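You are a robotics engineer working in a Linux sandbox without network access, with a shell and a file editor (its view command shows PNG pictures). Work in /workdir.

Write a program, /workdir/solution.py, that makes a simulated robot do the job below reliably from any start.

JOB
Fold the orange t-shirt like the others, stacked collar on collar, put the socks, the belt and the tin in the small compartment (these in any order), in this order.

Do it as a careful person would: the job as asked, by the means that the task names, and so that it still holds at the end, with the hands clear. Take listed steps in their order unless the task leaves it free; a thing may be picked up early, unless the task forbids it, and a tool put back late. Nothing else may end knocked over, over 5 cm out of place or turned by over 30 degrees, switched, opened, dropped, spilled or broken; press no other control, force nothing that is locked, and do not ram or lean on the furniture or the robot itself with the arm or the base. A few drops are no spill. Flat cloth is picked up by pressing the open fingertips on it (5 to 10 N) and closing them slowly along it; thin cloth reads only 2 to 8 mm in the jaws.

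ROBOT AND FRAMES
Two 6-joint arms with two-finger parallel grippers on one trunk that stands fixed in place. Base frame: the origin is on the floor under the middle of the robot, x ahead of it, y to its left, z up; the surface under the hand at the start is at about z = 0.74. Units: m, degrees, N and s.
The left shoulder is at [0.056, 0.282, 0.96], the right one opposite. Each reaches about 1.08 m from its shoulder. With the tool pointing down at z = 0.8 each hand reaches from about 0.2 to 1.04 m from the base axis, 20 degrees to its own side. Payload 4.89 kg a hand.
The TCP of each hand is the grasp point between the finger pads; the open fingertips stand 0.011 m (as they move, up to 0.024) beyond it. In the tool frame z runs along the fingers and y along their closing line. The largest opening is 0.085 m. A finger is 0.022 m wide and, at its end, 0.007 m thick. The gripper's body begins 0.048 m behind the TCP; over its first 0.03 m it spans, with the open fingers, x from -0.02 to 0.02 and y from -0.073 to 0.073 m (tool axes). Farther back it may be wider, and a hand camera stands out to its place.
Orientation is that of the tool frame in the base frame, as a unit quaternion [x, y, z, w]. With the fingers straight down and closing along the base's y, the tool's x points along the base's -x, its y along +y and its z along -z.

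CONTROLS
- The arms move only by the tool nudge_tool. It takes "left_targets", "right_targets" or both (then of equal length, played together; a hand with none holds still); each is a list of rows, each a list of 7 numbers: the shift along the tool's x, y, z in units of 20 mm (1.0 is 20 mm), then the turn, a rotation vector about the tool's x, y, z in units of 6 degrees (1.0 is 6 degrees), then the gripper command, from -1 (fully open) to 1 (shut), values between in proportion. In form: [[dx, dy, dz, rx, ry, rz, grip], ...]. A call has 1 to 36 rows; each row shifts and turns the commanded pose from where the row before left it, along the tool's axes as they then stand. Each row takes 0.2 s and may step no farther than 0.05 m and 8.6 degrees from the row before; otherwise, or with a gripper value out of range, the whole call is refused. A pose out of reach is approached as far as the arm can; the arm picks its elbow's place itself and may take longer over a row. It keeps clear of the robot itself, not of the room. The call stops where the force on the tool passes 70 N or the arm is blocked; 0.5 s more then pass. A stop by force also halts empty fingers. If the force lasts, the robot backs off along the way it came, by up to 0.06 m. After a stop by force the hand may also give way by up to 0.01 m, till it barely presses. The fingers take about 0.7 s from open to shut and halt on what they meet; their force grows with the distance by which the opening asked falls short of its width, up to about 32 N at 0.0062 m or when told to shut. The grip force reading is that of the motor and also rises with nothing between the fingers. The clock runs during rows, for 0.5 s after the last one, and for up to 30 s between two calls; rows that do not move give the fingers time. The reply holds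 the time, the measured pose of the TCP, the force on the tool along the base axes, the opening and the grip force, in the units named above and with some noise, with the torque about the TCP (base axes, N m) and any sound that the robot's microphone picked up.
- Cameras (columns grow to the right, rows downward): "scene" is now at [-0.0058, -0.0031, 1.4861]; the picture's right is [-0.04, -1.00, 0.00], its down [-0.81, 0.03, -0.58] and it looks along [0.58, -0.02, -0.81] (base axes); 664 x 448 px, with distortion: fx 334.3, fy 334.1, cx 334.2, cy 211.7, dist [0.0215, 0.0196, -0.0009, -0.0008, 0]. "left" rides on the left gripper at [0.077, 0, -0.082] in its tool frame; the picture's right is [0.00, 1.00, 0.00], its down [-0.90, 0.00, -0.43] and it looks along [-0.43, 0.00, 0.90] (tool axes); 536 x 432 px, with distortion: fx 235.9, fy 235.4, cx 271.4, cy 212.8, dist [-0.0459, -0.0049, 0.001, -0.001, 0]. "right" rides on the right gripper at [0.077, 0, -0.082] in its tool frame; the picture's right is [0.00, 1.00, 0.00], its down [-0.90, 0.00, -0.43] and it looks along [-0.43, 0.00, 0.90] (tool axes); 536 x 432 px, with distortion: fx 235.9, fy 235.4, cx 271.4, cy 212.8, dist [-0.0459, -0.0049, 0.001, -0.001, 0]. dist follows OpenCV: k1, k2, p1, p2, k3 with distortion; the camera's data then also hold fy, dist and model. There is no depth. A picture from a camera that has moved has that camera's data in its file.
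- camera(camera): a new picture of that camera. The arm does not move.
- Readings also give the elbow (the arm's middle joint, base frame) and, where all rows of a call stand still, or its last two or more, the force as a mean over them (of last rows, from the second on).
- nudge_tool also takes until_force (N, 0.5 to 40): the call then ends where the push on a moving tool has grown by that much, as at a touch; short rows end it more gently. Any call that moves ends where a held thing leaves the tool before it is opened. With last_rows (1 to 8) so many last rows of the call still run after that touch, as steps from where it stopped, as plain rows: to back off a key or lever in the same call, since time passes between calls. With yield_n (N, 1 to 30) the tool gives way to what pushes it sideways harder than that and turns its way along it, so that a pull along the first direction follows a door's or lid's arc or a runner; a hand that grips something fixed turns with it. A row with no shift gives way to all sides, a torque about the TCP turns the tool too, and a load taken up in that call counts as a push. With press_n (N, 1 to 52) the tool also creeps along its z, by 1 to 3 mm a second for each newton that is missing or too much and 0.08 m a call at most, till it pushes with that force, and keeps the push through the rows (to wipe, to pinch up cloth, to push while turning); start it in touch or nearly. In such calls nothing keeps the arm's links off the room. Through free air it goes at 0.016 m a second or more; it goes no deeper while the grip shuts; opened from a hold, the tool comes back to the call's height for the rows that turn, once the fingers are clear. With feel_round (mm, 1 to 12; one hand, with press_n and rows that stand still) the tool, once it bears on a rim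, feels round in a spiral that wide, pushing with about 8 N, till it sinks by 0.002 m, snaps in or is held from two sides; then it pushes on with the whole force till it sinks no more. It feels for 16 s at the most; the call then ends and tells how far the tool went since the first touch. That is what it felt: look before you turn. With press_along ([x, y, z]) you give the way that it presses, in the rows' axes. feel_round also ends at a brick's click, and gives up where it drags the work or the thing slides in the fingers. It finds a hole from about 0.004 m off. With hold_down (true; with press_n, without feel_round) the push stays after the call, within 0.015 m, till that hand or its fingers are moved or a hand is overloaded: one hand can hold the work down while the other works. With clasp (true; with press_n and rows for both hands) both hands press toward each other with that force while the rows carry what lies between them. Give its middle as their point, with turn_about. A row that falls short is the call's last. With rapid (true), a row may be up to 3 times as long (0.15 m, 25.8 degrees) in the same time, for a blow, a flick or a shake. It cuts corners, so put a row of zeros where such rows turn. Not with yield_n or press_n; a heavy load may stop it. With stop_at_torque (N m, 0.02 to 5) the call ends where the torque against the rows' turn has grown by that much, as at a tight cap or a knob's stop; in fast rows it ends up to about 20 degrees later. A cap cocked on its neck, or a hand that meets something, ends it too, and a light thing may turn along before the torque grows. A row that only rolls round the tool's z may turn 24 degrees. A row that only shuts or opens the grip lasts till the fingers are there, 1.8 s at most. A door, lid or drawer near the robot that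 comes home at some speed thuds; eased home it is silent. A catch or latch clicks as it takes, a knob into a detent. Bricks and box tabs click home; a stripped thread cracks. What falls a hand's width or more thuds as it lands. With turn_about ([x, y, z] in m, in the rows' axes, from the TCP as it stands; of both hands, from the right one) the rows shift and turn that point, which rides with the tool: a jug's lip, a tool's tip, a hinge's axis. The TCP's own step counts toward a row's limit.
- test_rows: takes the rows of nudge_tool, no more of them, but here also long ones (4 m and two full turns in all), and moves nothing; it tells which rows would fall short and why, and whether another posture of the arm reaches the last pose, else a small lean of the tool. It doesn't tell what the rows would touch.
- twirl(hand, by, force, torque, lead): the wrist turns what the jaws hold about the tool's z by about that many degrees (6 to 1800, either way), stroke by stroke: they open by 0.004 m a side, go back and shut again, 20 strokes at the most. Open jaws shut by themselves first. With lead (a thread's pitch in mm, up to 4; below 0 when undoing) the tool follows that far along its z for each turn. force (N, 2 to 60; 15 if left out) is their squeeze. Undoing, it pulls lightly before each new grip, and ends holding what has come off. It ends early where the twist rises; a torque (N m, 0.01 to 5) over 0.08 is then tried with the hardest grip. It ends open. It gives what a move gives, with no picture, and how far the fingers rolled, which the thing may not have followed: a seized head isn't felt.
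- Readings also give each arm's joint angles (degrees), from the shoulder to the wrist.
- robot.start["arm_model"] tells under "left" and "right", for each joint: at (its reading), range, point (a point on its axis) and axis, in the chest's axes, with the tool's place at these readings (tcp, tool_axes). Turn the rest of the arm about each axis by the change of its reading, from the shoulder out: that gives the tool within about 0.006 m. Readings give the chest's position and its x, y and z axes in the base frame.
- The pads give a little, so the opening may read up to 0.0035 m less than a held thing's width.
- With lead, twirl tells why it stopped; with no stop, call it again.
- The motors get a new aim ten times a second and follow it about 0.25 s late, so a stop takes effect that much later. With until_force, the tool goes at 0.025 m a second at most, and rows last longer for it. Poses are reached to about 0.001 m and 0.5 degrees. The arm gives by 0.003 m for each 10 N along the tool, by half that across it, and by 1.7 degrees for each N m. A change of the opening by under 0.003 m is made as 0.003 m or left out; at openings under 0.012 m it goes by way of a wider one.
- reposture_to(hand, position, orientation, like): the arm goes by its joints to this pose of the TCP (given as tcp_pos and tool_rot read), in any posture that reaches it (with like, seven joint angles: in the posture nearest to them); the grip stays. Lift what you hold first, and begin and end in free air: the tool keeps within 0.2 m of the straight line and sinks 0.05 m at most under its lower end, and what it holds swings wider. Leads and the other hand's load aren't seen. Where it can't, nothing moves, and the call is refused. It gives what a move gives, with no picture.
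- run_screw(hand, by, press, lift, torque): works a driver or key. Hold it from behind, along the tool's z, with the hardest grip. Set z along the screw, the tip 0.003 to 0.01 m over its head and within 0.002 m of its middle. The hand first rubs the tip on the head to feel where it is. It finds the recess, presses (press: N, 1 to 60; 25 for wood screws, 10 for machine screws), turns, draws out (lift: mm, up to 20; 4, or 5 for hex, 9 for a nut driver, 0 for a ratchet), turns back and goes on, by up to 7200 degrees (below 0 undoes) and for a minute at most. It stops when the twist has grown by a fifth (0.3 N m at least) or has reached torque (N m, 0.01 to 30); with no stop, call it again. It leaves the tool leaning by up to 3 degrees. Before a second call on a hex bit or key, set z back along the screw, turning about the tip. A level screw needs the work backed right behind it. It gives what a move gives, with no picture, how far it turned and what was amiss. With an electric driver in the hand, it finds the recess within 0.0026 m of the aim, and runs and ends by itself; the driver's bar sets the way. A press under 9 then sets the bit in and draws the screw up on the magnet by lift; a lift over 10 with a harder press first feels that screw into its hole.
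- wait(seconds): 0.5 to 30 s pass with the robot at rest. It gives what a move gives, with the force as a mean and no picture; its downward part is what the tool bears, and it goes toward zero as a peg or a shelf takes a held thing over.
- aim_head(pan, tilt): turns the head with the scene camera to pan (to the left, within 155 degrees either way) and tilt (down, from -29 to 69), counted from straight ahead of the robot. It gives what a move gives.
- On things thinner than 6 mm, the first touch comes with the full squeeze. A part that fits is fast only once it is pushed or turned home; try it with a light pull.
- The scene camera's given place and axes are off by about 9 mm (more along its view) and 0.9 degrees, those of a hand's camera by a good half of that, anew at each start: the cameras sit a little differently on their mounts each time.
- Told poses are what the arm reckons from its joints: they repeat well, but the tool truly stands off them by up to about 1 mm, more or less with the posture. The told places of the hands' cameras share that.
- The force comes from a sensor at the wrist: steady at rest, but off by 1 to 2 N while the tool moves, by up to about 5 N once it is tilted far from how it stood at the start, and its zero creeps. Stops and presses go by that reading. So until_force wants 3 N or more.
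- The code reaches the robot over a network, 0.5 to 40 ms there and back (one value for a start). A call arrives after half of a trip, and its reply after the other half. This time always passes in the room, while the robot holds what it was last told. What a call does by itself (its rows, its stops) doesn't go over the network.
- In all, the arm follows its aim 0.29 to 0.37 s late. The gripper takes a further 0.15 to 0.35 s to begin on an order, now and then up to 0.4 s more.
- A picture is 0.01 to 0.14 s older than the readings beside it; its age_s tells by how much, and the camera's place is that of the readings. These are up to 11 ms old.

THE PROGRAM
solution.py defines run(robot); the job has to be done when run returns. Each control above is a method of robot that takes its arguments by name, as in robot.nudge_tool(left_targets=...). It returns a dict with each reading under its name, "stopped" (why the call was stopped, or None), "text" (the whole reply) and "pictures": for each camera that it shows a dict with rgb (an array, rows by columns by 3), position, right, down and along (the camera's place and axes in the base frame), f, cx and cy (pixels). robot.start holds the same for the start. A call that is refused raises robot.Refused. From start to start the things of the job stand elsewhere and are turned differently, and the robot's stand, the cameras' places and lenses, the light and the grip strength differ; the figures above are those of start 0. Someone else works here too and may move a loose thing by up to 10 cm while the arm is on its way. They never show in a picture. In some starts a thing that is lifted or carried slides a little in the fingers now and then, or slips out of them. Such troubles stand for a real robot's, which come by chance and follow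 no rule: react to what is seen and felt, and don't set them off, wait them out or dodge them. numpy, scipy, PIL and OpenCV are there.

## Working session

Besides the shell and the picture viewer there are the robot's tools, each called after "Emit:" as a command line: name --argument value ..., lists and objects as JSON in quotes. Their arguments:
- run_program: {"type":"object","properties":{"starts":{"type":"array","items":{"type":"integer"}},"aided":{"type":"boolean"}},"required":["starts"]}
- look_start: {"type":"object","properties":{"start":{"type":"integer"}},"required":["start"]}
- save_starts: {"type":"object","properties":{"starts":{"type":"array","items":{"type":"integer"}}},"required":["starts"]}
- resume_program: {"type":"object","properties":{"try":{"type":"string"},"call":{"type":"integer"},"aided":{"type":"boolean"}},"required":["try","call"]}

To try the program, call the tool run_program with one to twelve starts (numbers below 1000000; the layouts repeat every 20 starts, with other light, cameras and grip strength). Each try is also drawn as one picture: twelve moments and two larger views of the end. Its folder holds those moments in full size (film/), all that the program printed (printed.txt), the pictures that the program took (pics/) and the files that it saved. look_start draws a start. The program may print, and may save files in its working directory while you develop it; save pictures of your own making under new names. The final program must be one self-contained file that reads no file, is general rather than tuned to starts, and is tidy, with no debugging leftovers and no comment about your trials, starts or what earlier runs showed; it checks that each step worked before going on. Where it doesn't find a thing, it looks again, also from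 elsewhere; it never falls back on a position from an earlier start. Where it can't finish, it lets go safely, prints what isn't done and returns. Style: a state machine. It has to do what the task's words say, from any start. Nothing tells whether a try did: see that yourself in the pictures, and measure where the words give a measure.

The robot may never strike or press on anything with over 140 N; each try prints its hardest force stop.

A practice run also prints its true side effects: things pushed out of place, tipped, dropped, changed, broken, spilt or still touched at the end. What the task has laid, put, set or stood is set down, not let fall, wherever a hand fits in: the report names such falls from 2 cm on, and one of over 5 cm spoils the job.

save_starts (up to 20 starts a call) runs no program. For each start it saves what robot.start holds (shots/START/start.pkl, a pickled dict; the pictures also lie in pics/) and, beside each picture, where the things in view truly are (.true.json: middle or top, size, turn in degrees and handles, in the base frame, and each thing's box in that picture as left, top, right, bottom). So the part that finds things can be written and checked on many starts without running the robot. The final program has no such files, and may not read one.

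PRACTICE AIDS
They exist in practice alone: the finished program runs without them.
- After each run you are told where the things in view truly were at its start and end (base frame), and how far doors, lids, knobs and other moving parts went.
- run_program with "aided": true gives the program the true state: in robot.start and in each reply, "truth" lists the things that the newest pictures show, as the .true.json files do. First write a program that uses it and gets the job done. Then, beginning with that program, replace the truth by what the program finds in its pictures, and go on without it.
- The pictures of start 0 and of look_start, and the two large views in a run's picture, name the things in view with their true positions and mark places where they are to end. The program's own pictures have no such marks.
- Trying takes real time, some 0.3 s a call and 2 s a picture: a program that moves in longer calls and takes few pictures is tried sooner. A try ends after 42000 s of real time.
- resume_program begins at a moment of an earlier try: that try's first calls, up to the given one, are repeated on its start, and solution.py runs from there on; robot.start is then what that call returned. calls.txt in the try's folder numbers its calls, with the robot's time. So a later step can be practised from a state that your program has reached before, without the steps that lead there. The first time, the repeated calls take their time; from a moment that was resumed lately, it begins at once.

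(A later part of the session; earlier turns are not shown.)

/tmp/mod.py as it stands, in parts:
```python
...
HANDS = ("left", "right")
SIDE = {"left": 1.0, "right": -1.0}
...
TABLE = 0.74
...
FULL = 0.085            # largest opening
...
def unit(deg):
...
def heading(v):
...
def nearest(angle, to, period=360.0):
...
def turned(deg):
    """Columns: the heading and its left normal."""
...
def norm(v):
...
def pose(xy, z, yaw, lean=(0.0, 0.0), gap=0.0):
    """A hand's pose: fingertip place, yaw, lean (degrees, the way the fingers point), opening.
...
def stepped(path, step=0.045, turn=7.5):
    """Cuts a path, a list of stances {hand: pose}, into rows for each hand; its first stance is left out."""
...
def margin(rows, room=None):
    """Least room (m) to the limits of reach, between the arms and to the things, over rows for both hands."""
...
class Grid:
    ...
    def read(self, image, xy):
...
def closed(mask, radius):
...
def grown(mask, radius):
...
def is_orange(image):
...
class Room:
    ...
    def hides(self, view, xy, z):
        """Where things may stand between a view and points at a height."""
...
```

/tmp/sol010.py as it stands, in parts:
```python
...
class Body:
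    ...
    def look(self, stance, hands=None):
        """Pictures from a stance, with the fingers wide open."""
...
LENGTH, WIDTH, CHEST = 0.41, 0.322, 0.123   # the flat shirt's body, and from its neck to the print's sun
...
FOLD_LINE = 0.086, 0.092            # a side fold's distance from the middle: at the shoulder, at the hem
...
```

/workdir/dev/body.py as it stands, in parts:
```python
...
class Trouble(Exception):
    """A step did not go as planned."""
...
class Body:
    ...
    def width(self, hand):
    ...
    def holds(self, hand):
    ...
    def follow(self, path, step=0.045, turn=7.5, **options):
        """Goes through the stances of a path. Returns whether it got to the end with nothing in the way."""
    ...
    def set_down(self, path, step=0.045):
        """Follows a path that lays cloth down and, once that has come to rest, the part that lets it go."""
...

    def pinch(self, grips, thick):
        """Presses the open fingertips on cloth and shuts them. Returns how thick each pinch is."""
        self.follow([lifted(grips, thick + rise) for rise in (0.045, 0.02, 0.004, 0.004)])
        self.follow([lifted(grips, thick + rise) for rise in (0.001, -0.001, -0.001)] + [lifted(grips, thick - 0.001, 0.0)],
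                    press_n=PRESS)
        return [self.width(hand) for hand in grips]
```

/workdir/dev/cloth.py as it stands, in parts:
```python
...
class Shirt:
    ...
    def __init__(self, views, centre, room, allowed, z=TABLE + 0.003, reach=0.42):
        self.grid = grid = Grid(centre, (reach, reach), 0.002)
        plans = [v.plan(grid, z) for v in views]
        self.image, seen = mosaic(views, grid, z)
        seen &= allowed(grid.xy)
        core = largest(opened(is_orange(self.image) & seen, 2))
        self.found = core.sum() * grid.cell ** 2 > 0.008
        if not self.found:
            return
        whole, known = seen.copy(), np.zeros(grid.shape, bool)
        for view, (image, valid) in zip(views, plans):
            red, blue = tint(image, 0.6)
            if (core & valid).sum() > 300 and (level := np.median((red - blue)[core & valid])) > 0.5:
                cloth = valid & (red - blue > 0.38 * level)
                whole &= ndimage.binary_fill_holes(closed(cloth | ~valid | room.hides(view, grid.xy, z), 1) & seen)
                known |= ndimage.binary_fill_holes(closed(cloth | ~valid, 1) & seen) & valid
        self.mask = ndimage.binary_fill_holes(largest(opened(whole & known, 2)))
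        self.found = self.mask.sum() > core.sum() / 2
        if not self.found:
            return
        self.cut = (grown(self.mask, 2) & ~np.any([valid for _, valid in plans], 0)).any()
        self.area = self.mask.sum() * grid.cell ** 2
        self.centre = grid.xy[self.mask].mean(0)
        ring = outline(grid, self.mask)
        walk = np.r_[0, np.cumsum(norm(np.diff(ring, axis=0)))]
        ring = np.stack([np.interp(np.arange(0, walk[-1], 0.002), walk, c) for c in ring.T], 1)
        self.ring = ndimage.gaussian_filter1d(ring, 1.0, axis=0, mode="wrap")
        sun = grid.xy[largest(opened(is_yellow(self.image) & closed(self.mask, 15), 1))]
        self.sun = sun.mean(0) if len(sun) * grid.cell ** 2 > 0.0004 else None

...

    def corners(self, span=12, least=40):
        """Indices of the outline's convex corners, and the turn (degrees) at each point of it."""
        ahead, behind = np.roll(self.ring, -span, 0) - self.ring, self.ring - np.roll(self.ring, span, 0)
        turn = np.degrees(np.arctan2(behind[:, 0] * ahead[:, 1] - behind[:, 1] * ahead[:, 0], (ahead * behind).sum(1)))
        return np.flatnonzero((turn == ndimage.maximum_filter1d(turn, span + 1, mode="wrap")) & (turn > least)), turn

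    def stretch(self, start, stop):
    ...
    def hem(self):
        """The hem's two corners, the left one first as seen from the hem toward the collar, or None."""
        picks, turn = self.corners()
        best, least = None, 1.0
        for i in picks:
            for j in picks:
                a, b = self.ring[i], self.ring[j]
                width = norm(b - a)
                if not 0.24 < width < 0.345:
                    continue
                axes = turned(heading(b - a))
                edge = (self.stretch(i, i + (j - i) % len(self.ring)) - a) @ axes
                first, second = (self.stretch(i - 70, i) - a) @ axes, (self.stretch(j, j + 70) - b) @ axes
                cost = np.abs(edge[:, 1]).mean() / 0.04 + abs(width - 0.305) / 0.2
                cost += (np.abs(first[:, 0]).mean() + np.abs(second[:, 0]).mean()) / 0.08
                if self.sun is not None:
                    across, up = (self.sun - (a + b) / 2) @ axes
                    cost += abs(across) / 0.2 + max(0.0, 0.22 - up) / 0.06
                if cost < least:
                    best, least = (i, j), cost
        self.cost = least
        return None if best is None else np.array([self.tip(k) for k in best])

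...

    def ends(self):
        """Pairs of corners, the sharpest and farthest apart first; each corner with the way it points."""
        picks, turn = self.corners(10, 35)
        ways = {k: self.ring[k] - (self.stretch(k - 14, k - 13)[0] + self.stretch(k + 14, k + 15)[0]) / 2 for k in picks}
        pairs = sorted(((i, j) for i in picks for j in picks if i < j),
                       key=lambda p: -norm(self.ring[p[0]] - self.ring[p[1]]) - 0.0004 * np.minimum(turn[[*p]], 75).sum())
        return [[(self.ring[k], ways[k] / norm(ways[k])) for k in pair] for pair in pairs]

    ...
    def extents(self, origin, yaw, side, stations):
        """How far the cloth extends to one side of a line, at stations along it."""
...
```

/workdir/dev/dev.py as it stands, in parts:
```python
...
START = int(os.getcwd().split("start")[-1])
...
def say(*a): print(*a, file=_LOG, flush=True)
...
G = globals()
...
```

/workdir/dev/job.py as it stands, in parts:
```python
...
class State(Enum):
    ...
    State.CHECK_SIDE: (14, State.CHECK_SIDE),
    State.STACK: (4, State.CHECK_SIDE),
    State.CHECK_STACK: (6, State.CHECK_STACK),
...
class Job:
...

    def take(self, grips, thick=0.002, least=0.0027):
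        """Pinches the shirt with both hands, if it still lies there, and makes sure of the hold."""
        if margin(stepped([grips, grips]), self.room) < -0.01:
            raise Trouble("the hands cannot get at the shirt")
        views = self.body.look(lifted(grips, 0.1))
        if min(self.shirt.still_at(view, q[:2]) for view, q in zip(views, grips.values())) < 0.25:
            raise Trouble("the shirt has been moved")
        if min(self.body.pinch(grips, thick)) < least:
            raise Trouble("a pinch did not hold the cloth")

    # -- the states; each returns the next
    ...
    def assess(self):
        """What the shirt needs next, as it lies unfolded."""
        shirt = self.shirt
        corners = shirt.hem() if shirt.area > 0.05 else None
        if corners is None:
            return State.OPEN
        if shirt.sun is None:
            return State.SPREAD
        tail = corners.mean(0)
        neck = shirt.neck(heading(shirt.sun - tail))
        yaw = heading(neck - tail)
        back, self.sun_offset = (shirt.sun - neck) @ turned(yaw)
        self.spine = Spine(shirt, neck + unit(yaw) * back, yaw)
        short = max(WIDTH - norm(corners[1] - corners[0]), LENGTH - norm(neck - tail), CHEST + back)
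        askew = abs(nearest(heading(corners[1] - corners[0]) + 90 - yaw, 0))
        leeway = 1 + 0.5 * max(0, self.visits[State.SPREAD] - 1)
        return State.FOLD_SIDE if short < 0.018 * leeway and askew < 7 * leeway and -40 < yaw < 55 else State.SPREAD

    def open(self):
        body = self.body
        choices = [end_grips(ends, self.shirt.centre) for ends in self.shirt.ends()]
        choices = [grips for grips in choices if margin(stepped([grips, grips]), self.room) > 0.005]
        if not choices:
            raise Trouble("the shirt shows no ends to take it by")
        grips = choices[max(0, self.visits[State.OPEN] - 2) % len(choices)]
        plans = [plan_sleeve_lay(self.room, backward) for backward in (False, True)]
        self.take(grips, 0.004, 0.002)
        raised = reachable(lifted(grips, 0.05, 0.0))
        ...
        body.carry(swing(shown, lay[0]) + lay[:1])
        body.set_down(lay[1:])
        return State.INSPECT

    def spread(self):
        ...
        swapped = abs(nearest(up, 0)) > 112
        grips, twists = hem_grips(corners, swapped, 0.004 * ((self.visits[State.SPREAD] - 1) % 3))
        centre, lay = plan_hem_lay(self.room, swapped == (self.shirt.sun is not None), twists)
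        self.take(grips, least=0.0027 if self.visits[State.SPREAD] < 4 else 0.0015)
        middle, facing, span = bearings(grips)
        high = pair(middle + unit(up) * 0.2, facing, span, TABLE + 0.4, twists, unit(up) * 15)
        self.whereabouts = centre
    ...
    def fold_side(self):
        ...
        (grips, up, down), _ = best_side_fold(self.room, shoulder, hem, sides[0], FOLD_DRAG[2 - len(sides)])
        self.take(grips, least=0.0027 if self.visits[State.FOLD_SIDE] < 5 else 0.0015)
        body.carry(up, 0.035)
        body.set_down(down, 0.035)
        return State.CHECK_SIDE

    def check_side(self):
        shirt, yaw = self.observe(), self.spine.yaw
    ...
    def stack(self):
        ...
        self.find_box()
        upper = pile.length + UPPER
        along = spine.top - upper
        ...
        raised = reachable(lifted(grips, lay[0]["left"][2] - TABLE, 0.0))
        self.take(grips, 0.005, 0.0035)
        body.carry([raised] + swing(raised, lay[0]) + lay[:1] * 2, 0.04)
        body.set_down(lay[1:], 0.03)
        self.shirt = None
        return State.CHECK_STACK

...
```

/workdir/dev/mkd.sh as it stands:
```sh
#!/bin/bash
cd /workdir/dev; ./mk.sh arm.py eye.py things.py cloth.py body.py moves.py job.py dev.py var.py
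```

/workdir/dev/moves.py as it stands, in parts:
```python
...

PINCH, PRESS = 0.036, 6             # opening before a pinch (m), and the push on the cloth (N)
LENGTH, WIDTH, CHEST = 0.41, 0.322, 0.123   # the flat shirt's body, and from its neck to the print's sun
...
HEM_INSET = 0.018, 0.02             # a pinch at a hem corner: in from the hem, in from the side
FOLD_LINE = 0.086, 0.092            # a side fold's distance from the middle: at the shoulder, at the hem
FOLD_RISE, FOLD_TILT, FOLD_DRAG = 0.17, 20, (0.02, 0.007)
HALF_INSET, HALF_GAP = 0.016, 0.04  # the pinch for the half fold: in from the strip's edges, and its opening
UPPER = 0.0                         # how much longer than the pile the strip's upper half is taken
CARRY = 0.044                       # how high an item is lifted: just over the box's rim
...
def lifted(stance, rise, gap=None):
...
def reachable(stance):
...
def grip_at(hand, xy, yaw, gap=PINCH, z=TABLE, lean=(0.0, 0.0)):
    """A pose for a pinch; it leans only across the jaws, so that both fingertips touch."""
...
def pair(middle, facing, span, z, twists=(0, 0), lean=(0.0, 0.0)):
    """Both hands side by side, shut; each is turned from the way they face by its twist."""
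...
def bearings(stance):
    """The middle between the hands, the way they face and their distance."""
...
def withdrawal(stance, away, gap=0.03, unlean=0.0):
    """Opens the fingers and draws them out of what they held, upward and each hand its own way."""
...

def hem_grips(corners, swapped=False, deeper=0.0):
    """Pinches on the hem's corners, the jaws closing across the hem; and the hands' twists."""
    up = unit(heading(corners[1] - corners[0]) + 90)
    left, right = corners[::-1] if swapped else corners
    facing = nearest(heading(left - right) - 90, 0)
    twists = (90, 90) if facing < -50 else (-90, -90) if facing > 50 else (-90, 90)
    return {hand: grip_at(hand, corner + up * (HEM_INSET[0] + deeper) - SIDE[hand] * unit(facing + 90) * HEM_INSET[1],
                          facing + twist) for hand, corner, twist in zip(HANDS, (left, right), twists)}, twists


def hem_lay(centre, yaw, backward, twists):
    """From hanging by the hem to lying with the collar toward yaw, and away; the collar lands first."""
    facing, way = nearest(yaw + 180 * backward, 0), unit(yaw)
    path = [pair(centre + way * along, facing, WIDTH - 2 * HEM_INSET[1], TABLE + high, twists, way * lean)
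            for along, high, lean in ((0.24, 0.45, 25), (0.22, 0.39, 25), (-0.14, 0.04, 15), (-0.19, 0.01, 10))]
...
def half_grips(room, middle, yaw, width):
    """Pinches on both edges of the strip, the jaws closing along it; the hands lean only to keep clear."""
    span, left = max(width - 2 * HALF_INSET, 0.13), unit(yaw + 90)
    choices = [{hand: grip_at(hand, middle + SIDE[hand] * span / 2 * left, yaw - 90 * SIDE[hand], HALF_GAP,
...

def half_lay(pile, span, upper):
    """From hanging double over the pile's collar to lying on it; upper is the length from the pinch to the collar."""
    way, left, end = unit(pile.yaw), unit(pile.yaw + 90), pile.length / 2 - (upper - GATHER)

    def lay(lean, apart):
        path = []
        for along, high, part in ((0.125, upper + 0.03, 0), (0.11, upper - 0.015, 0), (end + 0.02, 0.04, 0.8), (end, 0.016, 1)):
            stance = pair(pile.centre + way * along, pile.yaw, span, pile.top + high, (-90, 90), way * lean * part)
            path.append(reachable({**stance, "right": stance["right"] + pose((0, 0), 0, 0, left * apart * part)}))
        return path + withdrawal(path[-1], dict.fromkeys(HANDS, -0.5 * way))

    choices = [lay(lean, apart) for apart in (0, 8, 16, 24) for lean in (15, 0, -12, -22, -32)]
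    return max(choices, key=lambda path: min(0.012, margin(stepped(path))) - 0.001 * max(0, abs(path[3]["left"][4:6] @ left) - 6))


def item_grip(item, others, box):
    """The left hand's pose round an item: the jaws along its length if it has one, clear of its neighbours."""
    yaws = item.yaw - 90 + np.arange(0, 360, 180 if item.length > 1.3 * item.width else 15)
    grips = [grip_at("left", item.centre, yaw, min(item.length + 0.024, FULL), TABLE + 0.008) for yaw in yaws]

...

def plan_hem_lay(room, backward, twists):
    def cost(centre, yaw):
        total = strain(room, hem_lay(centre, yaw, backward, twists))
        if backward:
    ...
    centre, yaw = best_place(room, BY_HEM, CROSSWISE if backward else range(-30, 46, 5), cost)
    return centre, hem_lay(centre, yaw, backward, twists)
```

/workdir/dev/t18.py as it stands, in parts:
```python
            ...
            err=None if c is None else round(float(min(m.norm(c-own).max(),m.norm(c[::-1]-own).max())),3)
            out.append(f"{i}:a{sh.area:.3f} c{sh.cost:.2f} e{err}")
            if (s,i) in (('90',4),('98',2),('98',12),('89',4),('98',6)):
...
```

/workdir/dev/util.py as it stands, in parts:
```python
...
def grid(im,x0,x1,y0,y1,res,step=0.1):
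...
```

```bash
cd /workdir/dev; python3 - <<'E'
s=open('cloth.py').read()
s=s.replace("known |= ndimage.binary_fill_holes(closed(cloth | ~valid, 1) & seen) & valid","known |= ndimage.binary_fill_holes(closed(cloth & grown(is_orange(image), 2) | ~valid, 1) & seen) & valid")
s=s.replace("def corners(self, span=12, least=40):","def corners(self, span, least):")
old=s[s.index("        picks, turn = self.corners()\n"):s.index("    def ends(self):")]
new='''        picks, _ = self.corners(20, 42)
        best, least = None, 1.0
        for i, j in ((i, j) for i in picks for j in picks if 0.23 < norm(self.ring[j] - self.ring[i]) < 0.345):
            a, b = self.tip(i), self.tip(j)
            axes = turned(heading(b - a))
            edge = (self.stretch(i + 10, i + (j - i) % len(self.ring) - 10) - a) @ axes
            first, second = (self.stretch(i - 70, i - 10) - a) @ axes, (self.stretch(j + 10, j + 70) - b) @ axes
            cost = np.abs(edge[:, 1]).mean() / 0.04 + abs(norm(b - a) - 0.31) / 0.2
            cost += (np.abs(first[:, 0]).mean() + np.abs(second[:, 0]).mean()) / 0.08
            if self.sun is not None:
                across, up = (self.sun - (a + b) / 2) @ axes
                cost += abs(across) / 0.2 + max(0.0, 0.22 - up) / 0.06
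            if cost < least:
                best, least = np.array([a, b]), cost
        self.cost = least
        return best

    def tip(self, k):
        """A corner as the meeting of the edges beside it, as far as that lies near the cloth."""
        sides = self.stretch(k - 40, k - 12), self.stretch(k + 13, k + 41)
        normals = np.array([np.linalg.eigh(np.cov(s.T))[1][:, 0] for s in sides])
        if abs(np.linalg.det(normals)) < 0.6:
            return self.ring[k]
        beyond = np.linalg.solve(normals, [n @ s.mean(0) for n, s in zip(normals, sides)]) - self.ring[k]
        return self.ring[k] + beyond * min(1.0, 0.011 / max(norm(beyond), 1e-6))

'''
s=s.replace(old,new)
open('cloth.py','w').write(s)
s=open('job.py').read()
s=s.replace('''        short = max(WIDTH - norm(corners[1] - corners[0]), LENGTH - norm(neck - tail), CHEST + back)
''','''        waist = np.median((self.spine.extents[1] + self.spine.extents[-1])[:12])
        short = max(WIDTH - waist, LENGTH - norm(neck - tail), CHEST + back)
''')
open('job.py','w').write(s)
E
python3 t18.py 010 80 82 85 87 89 90 91 92 93 94 95 98
```

```text
80 | 2:a0.098 c0.34 e0.017 | 4:a0.137 c0.12 e0.015
82 | 2:a0.098 c0.14 e0.011 | 4:a0.137 c0.19 e0.007
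85 | 2:a0.098 c0.29 e0.018 | 4:a0.133 c0.17 e0.019
87 | 2:a0.096 c0.21 e0.015 | 4:a0.137 c0.20 e0.015
89 | 2:a0.097 c0.22 e0.012 | 4:a0.140 c0.18 e0.014
90 | 2:a0.096 c0.63 e0.02 | 4:a0.136 c0.63 e0.027 | 6:a0.069 c1.00 eNone | 8:a0.056 c0.60 e0.311 | 10:a0.120 c0.51 e0.026 | 12:a0.129 c0.68 e0.024 | 14:a0.129 c0.68 e0.025 | 16:a0.129 c0.70 e0.024 | 18:a0.124 c0.25 e0.026
91 | 2:a0.096 c0.57 e0.03 | 4:a0.134 c0.33 e0.042 | 6:a0.133 c0.34 e0.045
92 | 3:a0.097 c0.23 e0.013 | 5:a0.141 c0.27 e0.017
93 | 2:a0.098 c0.21 e0.011 | 4:a0.134 c0.19 e0.011
94 | 2:a0.096 c0.27 e0.02 | 4:a0.140 c0.13 e0.019
95 | 2:a0.092 c0.34 e0.016 | 4:a0.135 c0.20 e0.015
98 | 2:a0.097 c0.28 e0.021 | 4:a0.078 c1.00 eNone | 6:a0.080 c0.59 e0.197 | 8:a0.080 c1.00 eNone | 10:a0.097 c0.32 e0.018 | 12:a0.140 c0.21 e0.024
```

```bash
cd /workdir/dev; python3 - <<'E'
s=open('cloth.py').read()
old=s[s.index("                cloth = valid & (red - blue"):s.index("        self.mask = ")]
new='''                hidden = room.hides(view, grid.xy, z)
                cloth = (red - blue > 0.38 * level) & (~hidden | grown(is_orange(image), 2)) | ~valid
                whole &= ndimage.binary_fill_holes(closed(cloth | hidden, 1) & seen)
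                known |= ndimage.binary_fill_holes(closed(cloth, 1) & seen) & valid
'''
s=s.replace(old,new); open('cloth.py','w').write(s)
E
python3 t18.py 010 89 90 91 98; grep -v "TRUTH [sbtg]" ../runs/010_start91/log.txt | sed -n '/== STATE fold_side/,/== STATE check_stack/p' | grep  "STATE\|!!\|press_n\|stop=[^N]" | cut -c1-200; python3 v3.py 010 check_side 0.27 91 82 90
```

```text
89 | 2:a0.104 c0.23 e0.012 | 4:a0.140 c0.18 e0.014
90 | 2:a0.102 c0.62 e0.02 | 4:a0.136 c0.63 e0.027 | 6:a0.069 c1.00 eNone | 8:a0.056 c0.60 e0.311 | 10:a0.120 c0.51 e0.026 | 12:a0.129 c0.68 e0.024 | 14:a0.129 c0.68 e0.025 | 16:a0.129 c0.70 e0.024 | 18:a0.124 c0.25 e0.026
91 | 2:a0.103 c0.57 e0.03 | 4:a0.134 c0.33 e0.042 | 6:a0.133 c0.34 e0.045
98 | 2:a0.103 c0.27 e0.021 | 4:a0.078 c1.00 eNone | 6:a0.080 c0.59 e0.197 | 8:a0.080 c1.00 eNone | 10:a0.104 c0.32 e0.018 | 12:a0.140 c0.21 e0.024
== STATE fold_side
[ 54] t=109.6 real=2833 n=4 ['press_n'] stop=None m=0.032 | l [0.851 0.005 0.743] [-6.  0. -0.] F[0.2 0.6 5.1] w=5.1 | r [0.497 0.046 0.745] [-6.  0.  0.] F[-0.5 -0.5  7.2] w=3.5
== STATE check_side
== STATE fold_side
[ 65] t=131.7 real=3595 n=4 ['press_n'] stop=None m=0.057 | l [ 0.488 -0.12   0.746] [-6.  0. -0.] F[1.1 0.2 6.3] w=4.5 | r [ 0.836 -0.153  0.743] [-6.  0.  0.] F[ 0.  -0.2  5.8] w=4.0
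== STATE check_side
== STATE stack
[ 78] t=155.6 real=4285 n=4 ['press_n'] stop=None m=0.028 | l [0.655 0.028 0.745] [-95.   0.  -0.] F[-0.5  0.8  6.8] w=6.4 | r [ 0.641 -0.129  0.745] [85.  0. -0.] F[-0.1  1.3  4.8] w=3.2
!! TROUBLE a pinch did not hold the cloth
== STATE check_side
== STATE stack
[ 92] t=176.1 real=4678 n=4 ['press_n'] stop=None m=0.029 | l [0.641 0.028 0.746] [-96.   0.   0.] F[1.4 0.5 6.1] w=7.7 | r [ 0.626 -0.13   0.745] [84.  0.  0.] F[-0.3  0.1  5.9] w=4.5
== STATE check_stack
```

View /tmp/a.png

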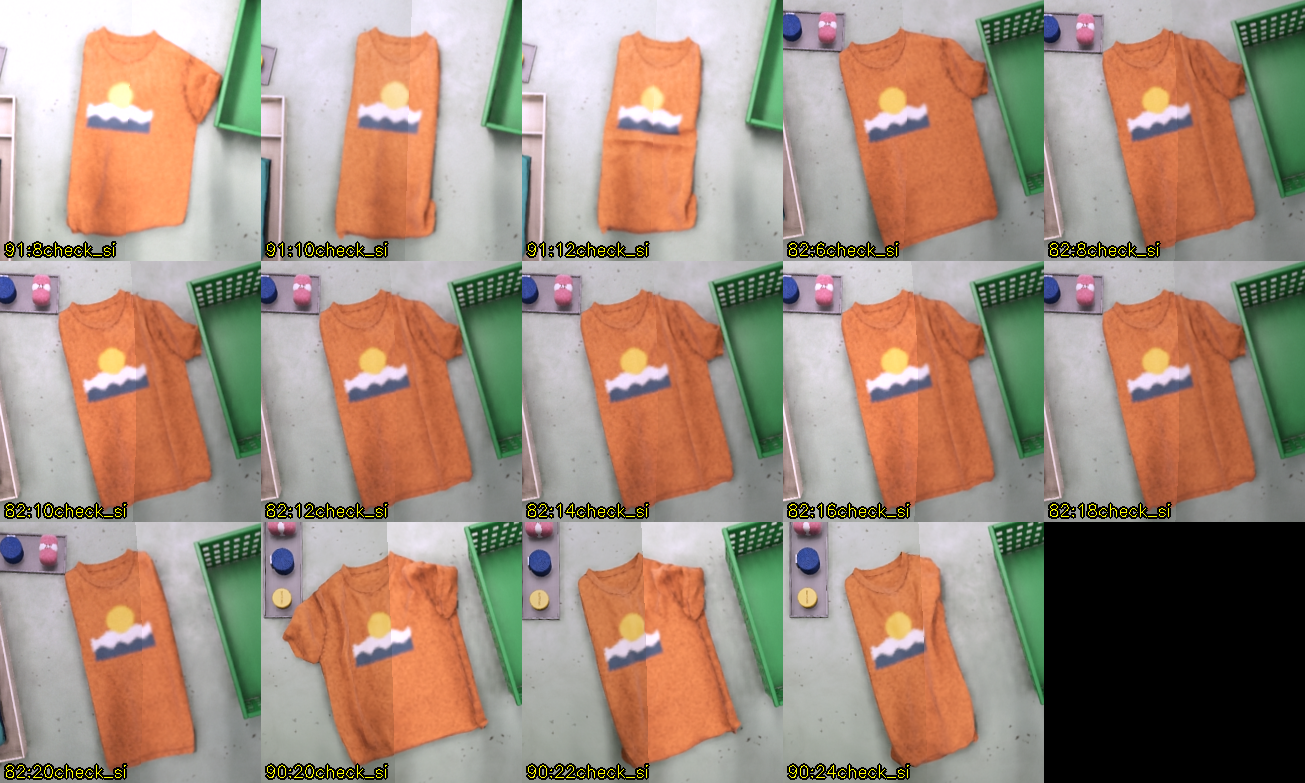

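```bash
cd /workdir/dev; python3 - <<'E'
def sub(f,*pairs):
    s=open(f).read()
    for a,b in pairs:
        assert a in s,(f,a); s=s.replace(a,b)
    open(f,'w').write(s)
s=open('body.py').read(); i=s.index("    def pinch(")
open('body.py','w').write(s[:i]+'''    def pinch(self, grips, thick, enough):
        """Presses the open fingertips on cloth and shuts them; a hand that catches too little tries again, harder."""
        thin = grips
        for press, rises in ((PRESS, (0.045, 0.02, 0.004, 0.004)), (PRESS + 3, (0.004, 0.01, 0.004))):
            if thin:
                self.follow([lifted(thin, thick + rise) for rise in rises])
                self.follow([lifted(thin, thick + rise) for rise in (0.001, -0.001, -0.001)] + [lifted(thin, thick - 0.001, 0.0)],
                            press_n=press)
                thin = {hand: q for hand, q in thin.items() if self.width(hand) < enough}
        if not all(self.holds(hand) for hand in grips):
            raise Trouble("a pinch did not hold the cloth")
''')
sub('cloth.py',('''min(1.0, 0.011 / max(norm(beyond), 1e-6))''','''min(1.0, 0.03 / max(norm(beyond), 1e-6))'''),
('''    def ends(self):''','''    def bluntness(self, corners):
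        """How far the cloth stays short of corners, as where they are turned under."""
        return norm(corners[:, None] - self.ring).min(1)

    def ends(self):'''))
sub('moves.py',
('PINCH, PRESS = 0.036, 6 ','PINCH, PRESS = 0.036, 7 '),
('FOLD_LINE = 0.086, 0.092 ','FOLD_LINE = 0.074, 0.076 '),
('FOLD_RISE, FOLD_TILT, FOLD_DRAG = 0.17,','FOLD_RISE, FOLD_TILT, FOLD_DRAG = 0.18,'),
('HALF_INSET, HALF_GAP = 0.016, 0.04 ','HALF_INSET, HALF_GAP = 0.015, 0.055'),
("UPPER = 0.0                         # how much longer than the pile the strip's upper half is taken","OVERLAP = 0.024                     # how much longer the strip's upper half is than its lower one"),
('''def hem_grips(corners, swapped=False, deeper=0.0):
    """Pinches on the hem's corners, the jaws closing across the hem; and the hands' twists."""
    up = unit(heading(corners[1] - corners[0]) + 90)
    left, right = corners[::-1] if swapped else corners
''','''def hem_grips(corners, blunt=(0.0, 0.0), swapped=False, deeper=0.0):
    """Pinches on the hem, the jaws closing across it, beside what is turned under at its corners; and the hands' twists."""
    way = heading(corners[1] - corners[0])
    insets = np.maximum(HEM_INSET[1], 1.4 * np.array(blunt) + 0.008) * [1, -1]
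    points = corners + np.outer(insets, unit(way)) + unit(way + 90) * (HEM_INSET[0] + deeper)
    left, right = points[::-1] if swapped else points
'''),
('''    return {hand: grip_at(hand, corner + up * (HEM_INSET[0] + deeper) - SIDE[hand] * unit(facing + 90) * HEM_INSET[1],
                          facing + twist) for hand, corner, twist in zip(HANDS, (left, right), twists)}, twists
''','''    return {hand: grip_at(hand, xy, facing + twist) for hand, xy, twist in zip(HANDS, (left, right), twists)}, twists
'''),
('def hem_lay(centre, yaw, backward, twists):','def hem_lay(centre, yaw, backward, twists, span):'),
('facing, WIDTH - 2 * HEM_INSET[1], TABLE + high','facing, span, TABLE + high'),
('def plan_hem_lay(room, backward, twists):','def plan_hem_lay(room, backward, twists, span):'),
('hem_lay(centre, yaw, backward, twists))','hem_lay(centre, yaw, backward, twists, span))'),
('return centre, hem_lay(centre, yaw, backward, twists)','return centre, hem_lay(centre, yaw, backward, twists, span)'),
('max(width - 2 * HALF_INSET, 0.13)','max(width - 2 * HALF_INSET, 0.12)'),
)
s=open('moves.py').read(); a,b=s.index('def half_lay('),s.index('def item_grip(')
s=s[:a]+'''def half_lay(pile, span, upper):
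    """From hanging double over the pile's collar to lying on it, and away; upper is from the pinch to the collar."""
    way, left = unit(pile.yaw), unit(pile.yaw + 90)
    hang, end = upper - HALF_GAP / 2, 0.018 - pile.length / 2

    def lay(lean, apart):
        def stance(along, high, part):
            both = pair(pile.centre + way * along, pile.yaw, span, pile.top + high, (-90, 90), way * lean * part)
            return reachable({**both, "right": both["right"] + pose((0, 0), 0, 0, left * apart * part)})

        path = [stance(0.125, hang + 0.05, 0), stance(0.11, hang + 0.005, 0), stance(end + 0.02, 0.04, 0.8), stance(end, 0.016, 1)]
        away = {hand: -way * (0.25 + np.tan(np.radians(q[4:6] @ way))) for hand, q in path[-1].items()}
        return path + withdrawal(path[-1], away)[:-1] + [lifted(stance(0.05, 0.11, 0), 0.0, 0.03)]

    choices = [lay(lean, apart) for apart in (0, 8, 16, 24) for lean in (15, 0, -12, -22, -32)]
    return max(choices, key=lambda path: min(0.012, margin(stepped(path))) - 0.001 * max(0, abs(path[3]["left"][4:6] @ left) - 8))


'''+s[b:]
open('moves.py','w').write(s)
sub('job.py',
('State.STACK: (4, State.CHECK_SIDE)','State.STACK: (4, State.CHECK_STACK)'),
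('def take(self, grips, thick=0.002, least=0.0027):','def take(self, grips, thick=0.002, enough=0.0027):'),
('''        if min(self.body.pinch(grips, thick)) < least:
            raise Trouble("a pinch did not hold the cloth")
''','''        self.body.pinch(grips, thick, enough)
'''),
('''        return State.FOLD_SIDE if short <''','''        short = max(short, shirt.bluntness(corners).max())
        return State.FOLD_SIDE if short <'''),
('''        grips, twists = hem_grips(corners, swapped, 0.004 * ((self.visits[State.SPREAD] - 1) % 3))
        centre, lay = plan_hem_lay(self.room, swapped == (self.shirt.sun is not None), twists)
        self.take(grips, least=0.0027 if self.visits[State.SPREAD] < 4 else 0.0015)
        middle, facing, span = bearings(grips)
''','''        grips, twists = hem_grips(corners, self.shirt.bluntness(corners), swapped, 0.004 * ((self.visits[State.SPREAD] - 1) % 3))
        middle, facing, span = bearings(grips)
        taut = span + np.clip(WIDTH - norm(corners[1] - corners[0]), 0.0, 0.02)
        centre, lay = plan_hem_lay(self.room, swapped == (self.shirt.sun is not None), twists, taut)
        self.take(grips)
'''),
('self.take(grips, least=0.0027 if self.visits[State.FOLD_SIDE] < 5 else 0.0015)','self.take(grips)'),
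('upper = pile.length + UPPER','upper = (spine.length + OVERLAP) / 2'),
('self.take(grips, 0.005, 0.0035)','self.take(grips, 0.005, 0.004)'),
('''        body.set_down(lay[1:], 0.03)
        self.shirt = None
''','''        body.set_down(lay[1:], 0.03)
'''),
('''            return State.INSPECT
        outline_''','''            return State.CHECK_SIDE
        self.shirt = None
        outline_'''),
)
s=open('t18.py').read().replace('''e{err}")''','''e{err} b{0 if c is None else sh.bluntness(c).max():.3f}")'''); open('t18.py','w').write(s)
E
python3 t18.py 010 80 82 85 87 89 90 91 92 93 94 95 98; for s in 80 85 87 89 92 93 94 98; do grep "TRUTH orange" ../runs/010_start$s/log.txt | tail -1 | grep -o "'top_z': [0-9.]*" ; grep -A9 "STATE stack" ../runs/010_start$s/log.txt | grep -c xx >/dev/null; sed -n '/STATE stack/,/STATE check_stack/p' ../runs/010_start$s/log.txt | grep press_n | grep -o "w=[0-9.]*" ; done | tr '\n' ' '
```

```text
80 | 2:a0.105 c0.33 e0.017 b0.008 | 4:a0.137 c0.16 e0.017 b0.013
82 | 2:a0.105 c0.14 e0.011 b0.008 | 4:a0.137 c0.18 e0.007 b0.003
85 | 2:a0.105 c0.28 e0.018 b0.010 | 4:a0.133 c0.26 e0.023 b0.014
87 | 2:a0.103 c0.21 e0.015 b0.008 | 4:a0.137 c0.20 e0.015 b0.009
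89 | 2:a0.104 c0.23 e0.012 b0.004 | 4:a0.140 c0.22 e0.016 b0.012
90 | 2:a0.102 c0.62 e0.02 b0.005 | 4:a0.136 c0.49 e0.028 b0.005 | 6:a0.069 c1.00 eNone b0.000 | 8:a0.056 c0.57 e0.317 b0.007 | 10:a0.120 c0.51 e0.026 b0.005 | 12:a0.129 c0.68 e0.024 b0.004 | 14:a0.129 c0.68 e0.025 b0.004 | 16:a0.129 c0.70 e0.024 b0.004 | 18:a0.124 c0.25 e0.026 b0.007
91 | 2:a0.103 c0.57 e0.03 b0.006 | 4:a0.134 c0.33 e0.042 b0.005 | 6:a0.133 c0.34 e0.045 b0.008
92 | 3:a0.104 c0.23 e0.013 b0.008 | 5:a0.141 c0.27 e0.017 b0.003
93 | 2:a0.105 c0.18 e0.013 b0.013 | 4:a0.134 c0.19 e0.011 b0.005
94 | 2:a0.102 c0.27 e0.02 b0.011 | 4:a0.140 c0.13 e0.019 b0.010
95 | 2:a0.099 c0.34 e0.016 b0.008 | 4:a0.135 c0.20 e0.015 b0.005
98 | 2:a0.103 c0.25 e0.022 b0.012 | 4:a0.078 c1.00 eNone b0.000 | 6:a0.080 c0.74 e0.204 b0.018 | 8:a0.080 c1.00 eNone b0.000 | 10:a0.104 c0.32 e0.018 b0.007 | 12:a0.140 c0.21 e0.024 b0.006
'top_z': 0.823 w=6.1 w=7.6 'top_z': 0.821 w=6.9 w=7.2 'top_z': 0.821 w=6.8 w=6.8 'top_z': 0.822 w=6.1 w=6.1 'top_z': 0.821 w=4.0 w=4.7 'top_z': 0.821 w=4.1 w=6.5 'top_z': 0.823 w=7.2 w=7.2 'top_z': 0.822 w=4.8 w=4.4 
```

```bash
cd /workdir/dev; python3 - <<'E'
def sub(f,*pairs):
    s=open(f).read()
    for a,b in pairs:
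        assert a in s,(f,a); s=s.replace(a,b)
    open(f,'w').write(s)
sub('cloth.py',('0.03 / max(norm(beyond)','0.011 / max(norm(beyond)'),('''    def bluntness(self, corners):
        """How far the cloth stays short of corners, as where they are turned under."""
        return norm(corners[:, None] - self.ring).min(1)

''',''))
sub('moves.py',('blunt=(0.0, 0.0), swapped=False, deeper=0.0','swapped=False, inward=0.0'),
('''the jaws closing across it, beside what is turned under at its corners; and''','''near its corners, the jaws closing across it; and'''),
('''    insets = np.maximum(HEM_INSET[1], 1.4 * np.array(blunt) + 0.008) * [1, -1]
    points = corners + np.outer(insets, unit(way)) + unit(way + 90) * (HEM_INSET[0] + deeper)
''','''    points = corners + np.outer([1, -1], unit(way)) * (HEM_INSET[1] + inward) + unit(way + 90) * HEM_INSET[0]
'''))
sub('job.py',("        short = max(short, shirt.bluntness(corners).max())\n",""),
("self.shirt.bluntness(corners), swapped, 0.004 * ((self.visits[State.SPREAD] - 1) % 3))","swapped, 0.03 * ((self.visits[State.SPREAD] - 1) % 2))"))
s=open('t18.py').read().replace(''' b{0 if c is None else sh.bluntness(c).max():.3f}''',''); open('t18.py','w').write(s)
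E
grep "TRUTH orange" ../runs/010_start94/log.txt | grep -o "'top_z': [0-9.]*" | tr '\n' ' '; ls ../runs/010_start94/film; python3 -c "
from PIL import Image
im=Image.open('/workdir/runs/010_start94/film.png'); print(im.size); w,h=im.size; im.crop((0,int(h*0.58),w,h)).save('/tmp/a.png')"
```

```text
'top_z': 0.857 'top_z': 1.102 'top_z': 0.774 'top_z': 0.763 'top_z': 0.768 'top_z': 0.767 'top_z': 0.823 00_0s.png
01_11s.png
02_30s.png
03_43s.png
04_58s.png
05_77s.png
06_89s.png
07_112s.png
08_129s.png
09_147s.png
10_173s.png
11_188s.png
(1280, 1000)
```

View /tmp/a.png

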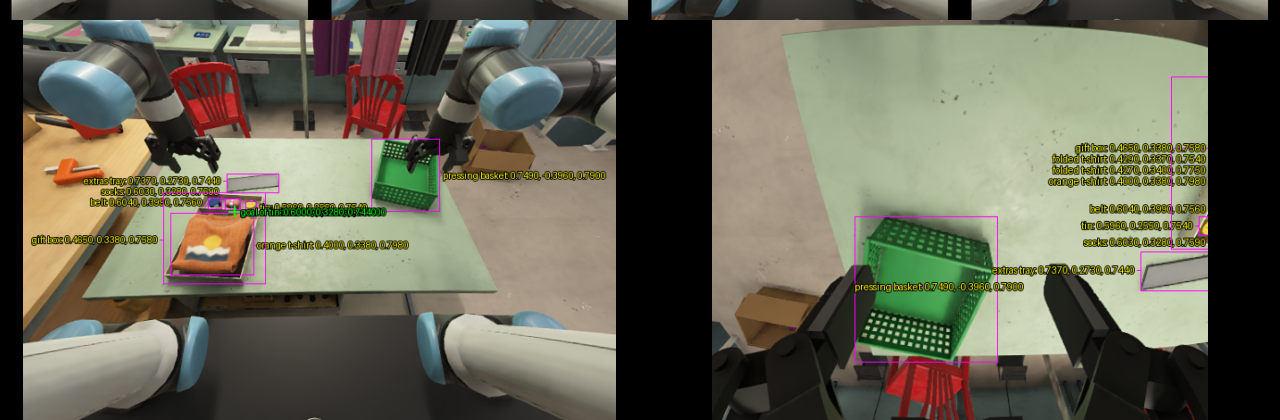

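```bash
cd /workdir/dev; cat >> dev.py <<'E'
_finish = Job.finish
def _side_views(s):
    say("== STATE finish")
    try:
        p = s.pile
        s.body.look({"left": pose(p.centre - 0.23 * unit(p.yaw + 90), 0.9, p.yaw + 90, unit(p.yaw + 90) * 25), "right": pose((0.5, -0.45), 1.06, 0, gap=FULL)}, ["left"])
    except Exception as e: say("side view failed", repr(e))
    _finish(s)
Job.finish = _side_views
E
cat > var.py <<'E'
_V = {53: dict(HALF_GAP=0.07), 55: dict(FOLD_LINE=(0.08, 0.078)), 42: dict(HALF_GAP=0.07), 49: dict(HALF_GAP=0.085), 58: dict(FOLD_LINE=(0.068, 0.08)),
      52: dict(FOLD_LINE=(0.08, 0.07)), 57: dict(HALF_INSET=0.008), 59: dict(FOLD_LINE=(0.08, 0.078), HALF_GAP=0.07), 46: dict(HALF_GAP=0.04), 41: dict(FOLD_LINE=(0.068, 0.07))}
G.update(_V.get(START, {})); say("variant", _V.get(START))
E
cat fake2.py | head -70; ./mkd.sh; timeout 560 python3 fake2.py 62 69 78 70 72 77 71 73 75 67 76 61 2>&1 | cut -c1-220 | tail -30
```

```text
"""dry run of the dev solution: real survey pictures, then drawn shirts; checks reach/clearance of every row"""
import sys, os, glob, json, pickle, numpy as np, cv2, importlib.util
from scipy.spatial.transform import Rotation
from lib import truth, pic
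class Refused(Exception): pass
def rect(t,g=0):
    a=np.radians(t['yaw']); u=np.array([np.cos(a),np.sin(a)]); v=np.array([-u[1],u[0]]); c=np.array(t['centre'][:2]); s=t['size']
    return np.array([c+i*u*(s[0]/2+g)+j*v*(s[1]/2+g) for i,j in ((1,1),(1,-1),(-1,-1),(-1,1))])
class Fake:
    Refused=Refused
    def __init__(s,st,m):
        s.start=pickle.load(open(f'/workdir/shots/{st}/start.pkl','rb')); s.r=dict(s.start); s.m=m; s.worst=[]; s.tag=''; s.w=0.005
    def nudge_tool(s,left_targets=None,right_targets=None,rapid=False,**kw):
        k=3 if rapid else 1; m=s.m; R_={h:[] for h in m.HANDS}; b=s.job.body
        n=len(left_targets or right_targets); assert n<=36
        for i in range(n):
            for h,rows in (('left',left_targets),('right',right_targets)):
                if rows:
                    r=np.array(rows[i]); p=np.array(s.r[h+'_tcp_pos']); R=Rotation.from_quat(s.r[h+'_tool_rot'])
                    assert np.linalg.norm(r[:3])*0.02<=0.05*k and np.linalg.norm(r[3:6])*6<=8.6*k and abs(r[6])<=1,(s.tag,h,r)
                    s.r[h+'_tcp_pos']=list(p+R.apply(r[:3]*0.02)); s.r[h+'_tool_rot']=list((R*Rotation.from_rotvec(r[3:6]*6,degrees=True)).as_quat()); s.r[h+'_grip_width']=max(s.w,(1-r[6])/2*0.085)
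                b.reading=s.r; q=b.at(h); q[6]=s.r[h+'_grip_width']; R_[h].append(q)
        R_={h:np.array(v) for h,v in R_.items()}
        sl=min(m.ARMS[h].slack(R_[h]).min() for h in m.HANDS); cl=m.clearance(R_['left'],R_['right']).min(); rm=min(b.room.room_for_hand(h,R_[h]) for h in m.HANDS) if b.room else 1
        lean=max(m.norm(r[:,4:6]).max() for r in R_.values())
        if sl<0 or cl<0.008 or (rm<0.003 and s.tag!='fetch') or lean>42: s.worst.append(f"{s.tag}:{'T' if rapid else ''}n{n} sl{sl:.3f} cl{cl:.3f} rm{rm:.3f} lean{lean:.0f}")
        s.r['time_s']+=n*0.2+0.5
        return dict(s.r)
    def wait(s,seconds): s.r['time_s']+=seconds; return dict(s.r)
def load():
    sp=importlib.util.spec_from_file_location('sol','/workdir/solution.py'); m=importlib.util.module_from_spec(sp); sp.loader.exec_module(m); return m
def dry(st,typeA):
    os.makedirs(f'/tmp/x_start{st}',exist_ok=True); os.chdir(f'/tmp/x_start{st}'); open('log.txt','w')
    m=load(); f=Fake(st%20,m); job=m.Job(f); f.job=job; T=truth(st)
    pics=sorted(glob.glob(f'/workdir/runs/009_start{st}/pics/*[lr]???*.png')); pics=[p for p in pics if not os.path.basename(p).startswith('000')][:9]
    def view(s,c): return m.View(pic(pics.pop(0)),s.cameras[c]) if pics else None
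    m.Body.view=view; m.Shirt.still_at=lambda *a:1.0; m.shows_print=lambda *a:0.007*typeA
    plans=[]; bp=m.best_place
    def best(*a): r=bp(*a); plans.append(r); return r
    m.best_place=best
    def draw(c,yaw,poly,sun):
        sh=m.Shirt.__new__(m.Shirt); g=sh.grid=m.Grid(c,(0.42,0.42),0.002); P=np.vstack([poly[0],np.array(poly[1])[::-1]*[1,-1]])@m.turned(yaw).T+c
        sh.mask=cv2.fillPoly(np.zeros(g.shape,np.uint8),[np.int32(np.round(g.cells(P))[:,::-1])],1)>0; sh.found=True; sh.cut=False; sh.area=sh.mask.sum()*4e-6; sh.centre=g.xy[sh.mask].mean(0)
        ring=m.outline(g,sh.mask); walk=np.r_[0,np.cumsum(m.norm(np.diff(ring,axis=0)))]; sh.ring=np.stack([np.interp(np.arange(0,walk[-1],0.002),walk,k) for k in ring.T],1); sh.sun=c+m.unit(yaw)*sun; return sh
    FL=[(-.21,.16),(.03,.157),(.02,.195),(.09,.235),(.18,.15),(.2,.06)]; ST=[(-.21,.09),(.2,.083)]; L1=[(-.15,.15),(.07,.15),(.1,.21),(.14,.2)]
    def obs(shape,sun,k):
        def o():
            job.body.look({h:m.pose(np.clip(plans[k][0],[0.36,-0.3],[0.75,0.3])+[0,m.SIDE[h]*0.1],1.06,-90*m.SIDE[h]) for h in m.HANDS})
            job.shirt=draw(*plans[k],shape,sun); return job.shirt
        job.observe=o
    def step(name,want=None):
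        f.tag=name; r=getattr(job,name)(); assert want is None or r.name==want,(name,r)
    step('survey','OPEN'); m.Box.track=lambda *a:True
    step('open'); obs((L1,L1),0.12,0 if typeA else 1); step('inspect','SPREAD'); step('spread'); obs((FL,FL),0.077,2); step('inspect','FOLD_SIDE'); step('fold_side')
    obs((ST,FL),0.077,2); step('check_side','FOLD_SIDE'); step('fold_side'); obs((ST,ST),0.077,2); step('check_side','STACK'); step('stack')
    its=dict(job.items); f.w=0.04; job.find_items=lambda *a:dict(its)
    for n in m.ITEMS:
        step('fetch'); it=its[n]; it.centre=job.body.at('left')[:2]; job.boxed[n]=it
    L=open('log.txt').read().splitlines()
    print(st,'A' if typeA else 'B',f"t={f.r['time_s']:.0f}",[x.split('best_place')[1].replace('array','') for x in L if 'best_place' in x],'\n   ',f.worst)
for st in map(int,sys.argv[1:]): dry(st,st%20 in (0,2,3,5,6,8,10,11,16,18))
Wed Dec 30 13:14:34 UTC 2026
Traceback (most recent call last):
  File "/workdir/dev/fake2.py", line 61, in <module>
    for st in map(int,sys.argv[1:]): dry(st,st%20 in (0,2,3,5,6,8,10,11,16,18))
                                     ~~~^^^^^^^^^^^^^^^^^^^^^^^^^^^^^^^^^^^^^^^
  File "/workdir/dev/fake2.py", line 55, in dry
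    obs((ST,FL),0.077,2); step('check_side','FOLD_SIDE'); step('fold_side'); obs((ST,ST),0.077,2); step('check_side','STACK'); step('stack')
                                                                                                   ~~~~^^^^^^^^^^^^^^^^^^^^^^
  File "/workdir/dev/fake2.py", line 52, in step
    f.tag=name; r=getattr(job,name)(); assert want is None or r.name==want,(name,r)
                                              ^^^^^^^^^^^^^^^^^^^^^^^^^^^^
AssertionError: ('check_side', <State.FOLD_SIDE: 5>)
```

```bash
cd /workdir/dev; sed -i 's/ST=\[(-.21,.09),(.2,.083)\]/ST=[(-.21,m.FOLD_LINE[1]+.003),(.2,m.FOLD_LINE[0]+.003)]/' fake2.py; timeout 570 python3 fake2.py 62 69 78 70 72 77 71 73 75 67 76 61 2>&1 | cut -c1-330 | tail -30
```

```text
62 A t=116 [' (0.7s): (([ 0.6 , -0.06]), -70) room 0.040 cost 0.012', ' (0.4s): (([ 0.58, -0.02]), 98) room 0.025 cost 0.010', ' (0.4s): (([ 0.6 , -0.02]), 5) room 0.016 cost 0.000'] 
    []
69 B t=119 [' (0.8s): (([ 0.46, -0.1 ]), -40) room -0.007 cost 0.003', ' (0.6s): (([0.54, 0.02]), 98) room -0.007 cost 0.000', ' (4.1s): (([0.64, 0.01]), 5) room -0.010 cost 0.005'] 
    ['spread:Tn22 sl0.199 cl-0.001 rm0.027 lean0', 'spread:n5 sl0.226 cl-0.001 rm0.001 lean0', 'spread:n4 sl0.237 cl-0.001 rm-0.001 lean0', 'spread:n28 sl0.008 cl-0.001 rm0.014 lean28']
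78 A t=114 [' (1.6s): (([ 0.78, -0.04]), 60) room 0.022 cost 0.015', ' (1.5s): (([ 0.5 , -0.02]), 98) room 0.005 cost 0.000', ' (2.6s): (([ 0.6 , -0.03]), 0) room 0.005 cost 0.000'] 
    []
70 A t=117 [' (1.5s): (([0.46, 0.11]), 60) room 0.020 cost 0.009', ' (0.2s): (([0.44, 0.1 ]), 75) room 0.025 cost 0.000', ' (5.1s): (([0.46, 0.02]), 20) room -0.010 cost 0.000'] 
    []
72 B t=118 [' (1.1s): (([0.78, 0.05]), 20) room 0.043 cost 0.000', ' (1.1s): (([0.58, 0.  ]), -98) room 0.045 cost 0.000', ' (5.0s): (([0.58, 0.02]), -10) room 0.035 cost 0.000'] 
    ['spread:Tn22 sl0.165 cl-0.000 rm0.095 lean0', 'spread:n5 sl0.190 cl-0.000 rm0.054 lean0', 'spread:n4 sl0.200 cl-0.000 rm0.051 lean0', 'spread:n28 sl0.021 cl-0.001 rm0.073 lean25', 'check_side:Tn7 sl0.144 cl0.008 rm0.123 lean7']
77 B t=118 [' (0.6s): (([ 0.58, -0.07]), -70) room 0.025 cost 0.012', ' (0.3s): (([ 0.52, -0.03]), 82) room 0.015 cost 0.004', ' (0.5s): (([ 0.54, -0.06]), 5) room 0.010 cost 0.000'] 
    ['spread:Tn16 sl0.215 cl0.001 rm0.037 lean0', 'spread:n5 sl0.243 cl0.001 rm0.014 lean0', 'spread:n4 sl0.254 cl0.001 rm0.014 lean0', 'spread:n28 sl0.072 cl0.001 rm0.023 lean25']
71 A t=116 [' (2.4s): (([ 0.6, -0.1]), -70) room 0.030 cost 0.012', ' (0.2s): (([ 0.6 , -0.02]), 90) room 0.045 cost 0.000', ' (6.6s): (([ 0.6 , -0.04]), 0) room 0.015 cost 0.000'] 
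    []
73 B t=122 [' (0.2s): (([ 0.64, -0.02]), -30) room 0.057 cost 0.000', ' (1.3s): (([ 0.68, -0.01]), 98) room 0.040 cost 0.006', ' (0.3s): (([ 0.6 , -0.02]), 0) room 0.030 cost 0.000'] 
    ['spread:Tn23 sl0.089 cl0.001 rm0.046 lean0', 'spread:n5 sl0.112 cl0.001 rm0.024 lean0', 'spread:n4 sl0.121 cl0.001 rm0.024 lean0', 'spread:n28 sl0.008 cl-0.045 rm0.032 lean25']
75 B t=120 [' (0.3s): (([0.52, 0.08]), 30) room 0.071 cost 0.000', ' (0.4s): (([0.5 , 0.09]), 90) room 0.060 cost 0.000', ' (1.7s): (([0.52, 0.05]), 30) room 0.049 cost 0.000'] 
    ['spread:Tn15 sl0.197 cl0.002 rm0.060 lean0', 'spread:n5 sl0.247 cl0.002 rm0.036 lean0', 'spread:n4 sl0.257 cl0.002 rm0.036 lean0', 'spread:n25 sl0.017 cl0.002 rm0.046 lean25']
67 B t=119 [' (3.0s): (([ 0.78, -0.08]), 20) room 0.045 cost 0.004', ' (0.3s): (([ 0.5 , -0.11]), 90) room 0.050 cost 0.000', ' (4.6s): (([ 0.58, -0.12]), 0) room 0.043 cost 0.001'] 
    ['spread:Tn24 sl0.137 cl-0.001 rm0.045 lean0', 'spread:n5 sl0.162 cl-0.001 rm0.022 lean0', 'spread:n4 sl0.171 cl-0.001 rm0.022 lean0', 'spread:n28 sl0.018 cl-0.002 rm0.031 lean28']
76 A t=113 [' (0.8s): (([ 0.46, -0.17]), -30) room 0.020 cost 0.000', ' (0.5s): (([ 0.46, -0.09]), 98) room 0.035 cost 0.013', ' (0.4s): (([ 0.48, -0.1 ]), 10) room 0.020 cost 0.000'] 
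    []
61 B t=122 [' (0.5s): (([ 0.6 , -0.09]), -30) room 0.030 cost 0.000', ' (0.2s): (([ 0.56, -0.02]), 90) room 0.030 cost 0.000', ' (2.8s): (([ 0.62, -0.09]), 40) room 0.015 cost 0.001'] 
    ['spread:Tn22 sl0.182 cl-0.002 rm0.059 lean0', 'spread:n5 sl0.208 cl-0.002 rm0.039 lean0', 'spread:n4 sl0.218 cl-0.002 rm0.039 lean0', 'spread:n25 sl0.012 cl-0.002 rm0.046 lean30']
```

```bash
cd /workdir/dev; python3 - <<'E'
s=open('job.py').read()
s=s.replace('''        grips, twists = hem_grips(corners, swapped, 0.03 * ((self.visits[State.SPREAD] - 1) % 2))
''','''        repeat = self.visits[State.SPREAD] % 2 == 0 and abs(nearest(up, 0)) < 45
        grips, twists = hem_grips(corners, swapped, 0.03 * repeat)      # further in, a turned corner can fall open
''')
open('job.py','w').write(s)
s=open('fake2.py').read().replace("f.tag=name; r=","f.tag=name; job.visits[m.State[name.upper()]]+=name!='survey' or 1; r=")
open('fake2.py','w').write(s)
E
./mkd.sh; timeout 570 python3 fake2.py 69 72 77 73 75 67 61 2>&1 | grep -v "^[0-9]" | cut -c1-330
```

```text
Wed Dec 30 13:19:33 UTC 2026
    []
    ['check_side:Tn7 sl0.144 cl0.008 rm0.123 lean7']
    []
    ['spread:n29 sl0.009 cl0.004 rm0.030 lean25']
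    []
    []
    []
```

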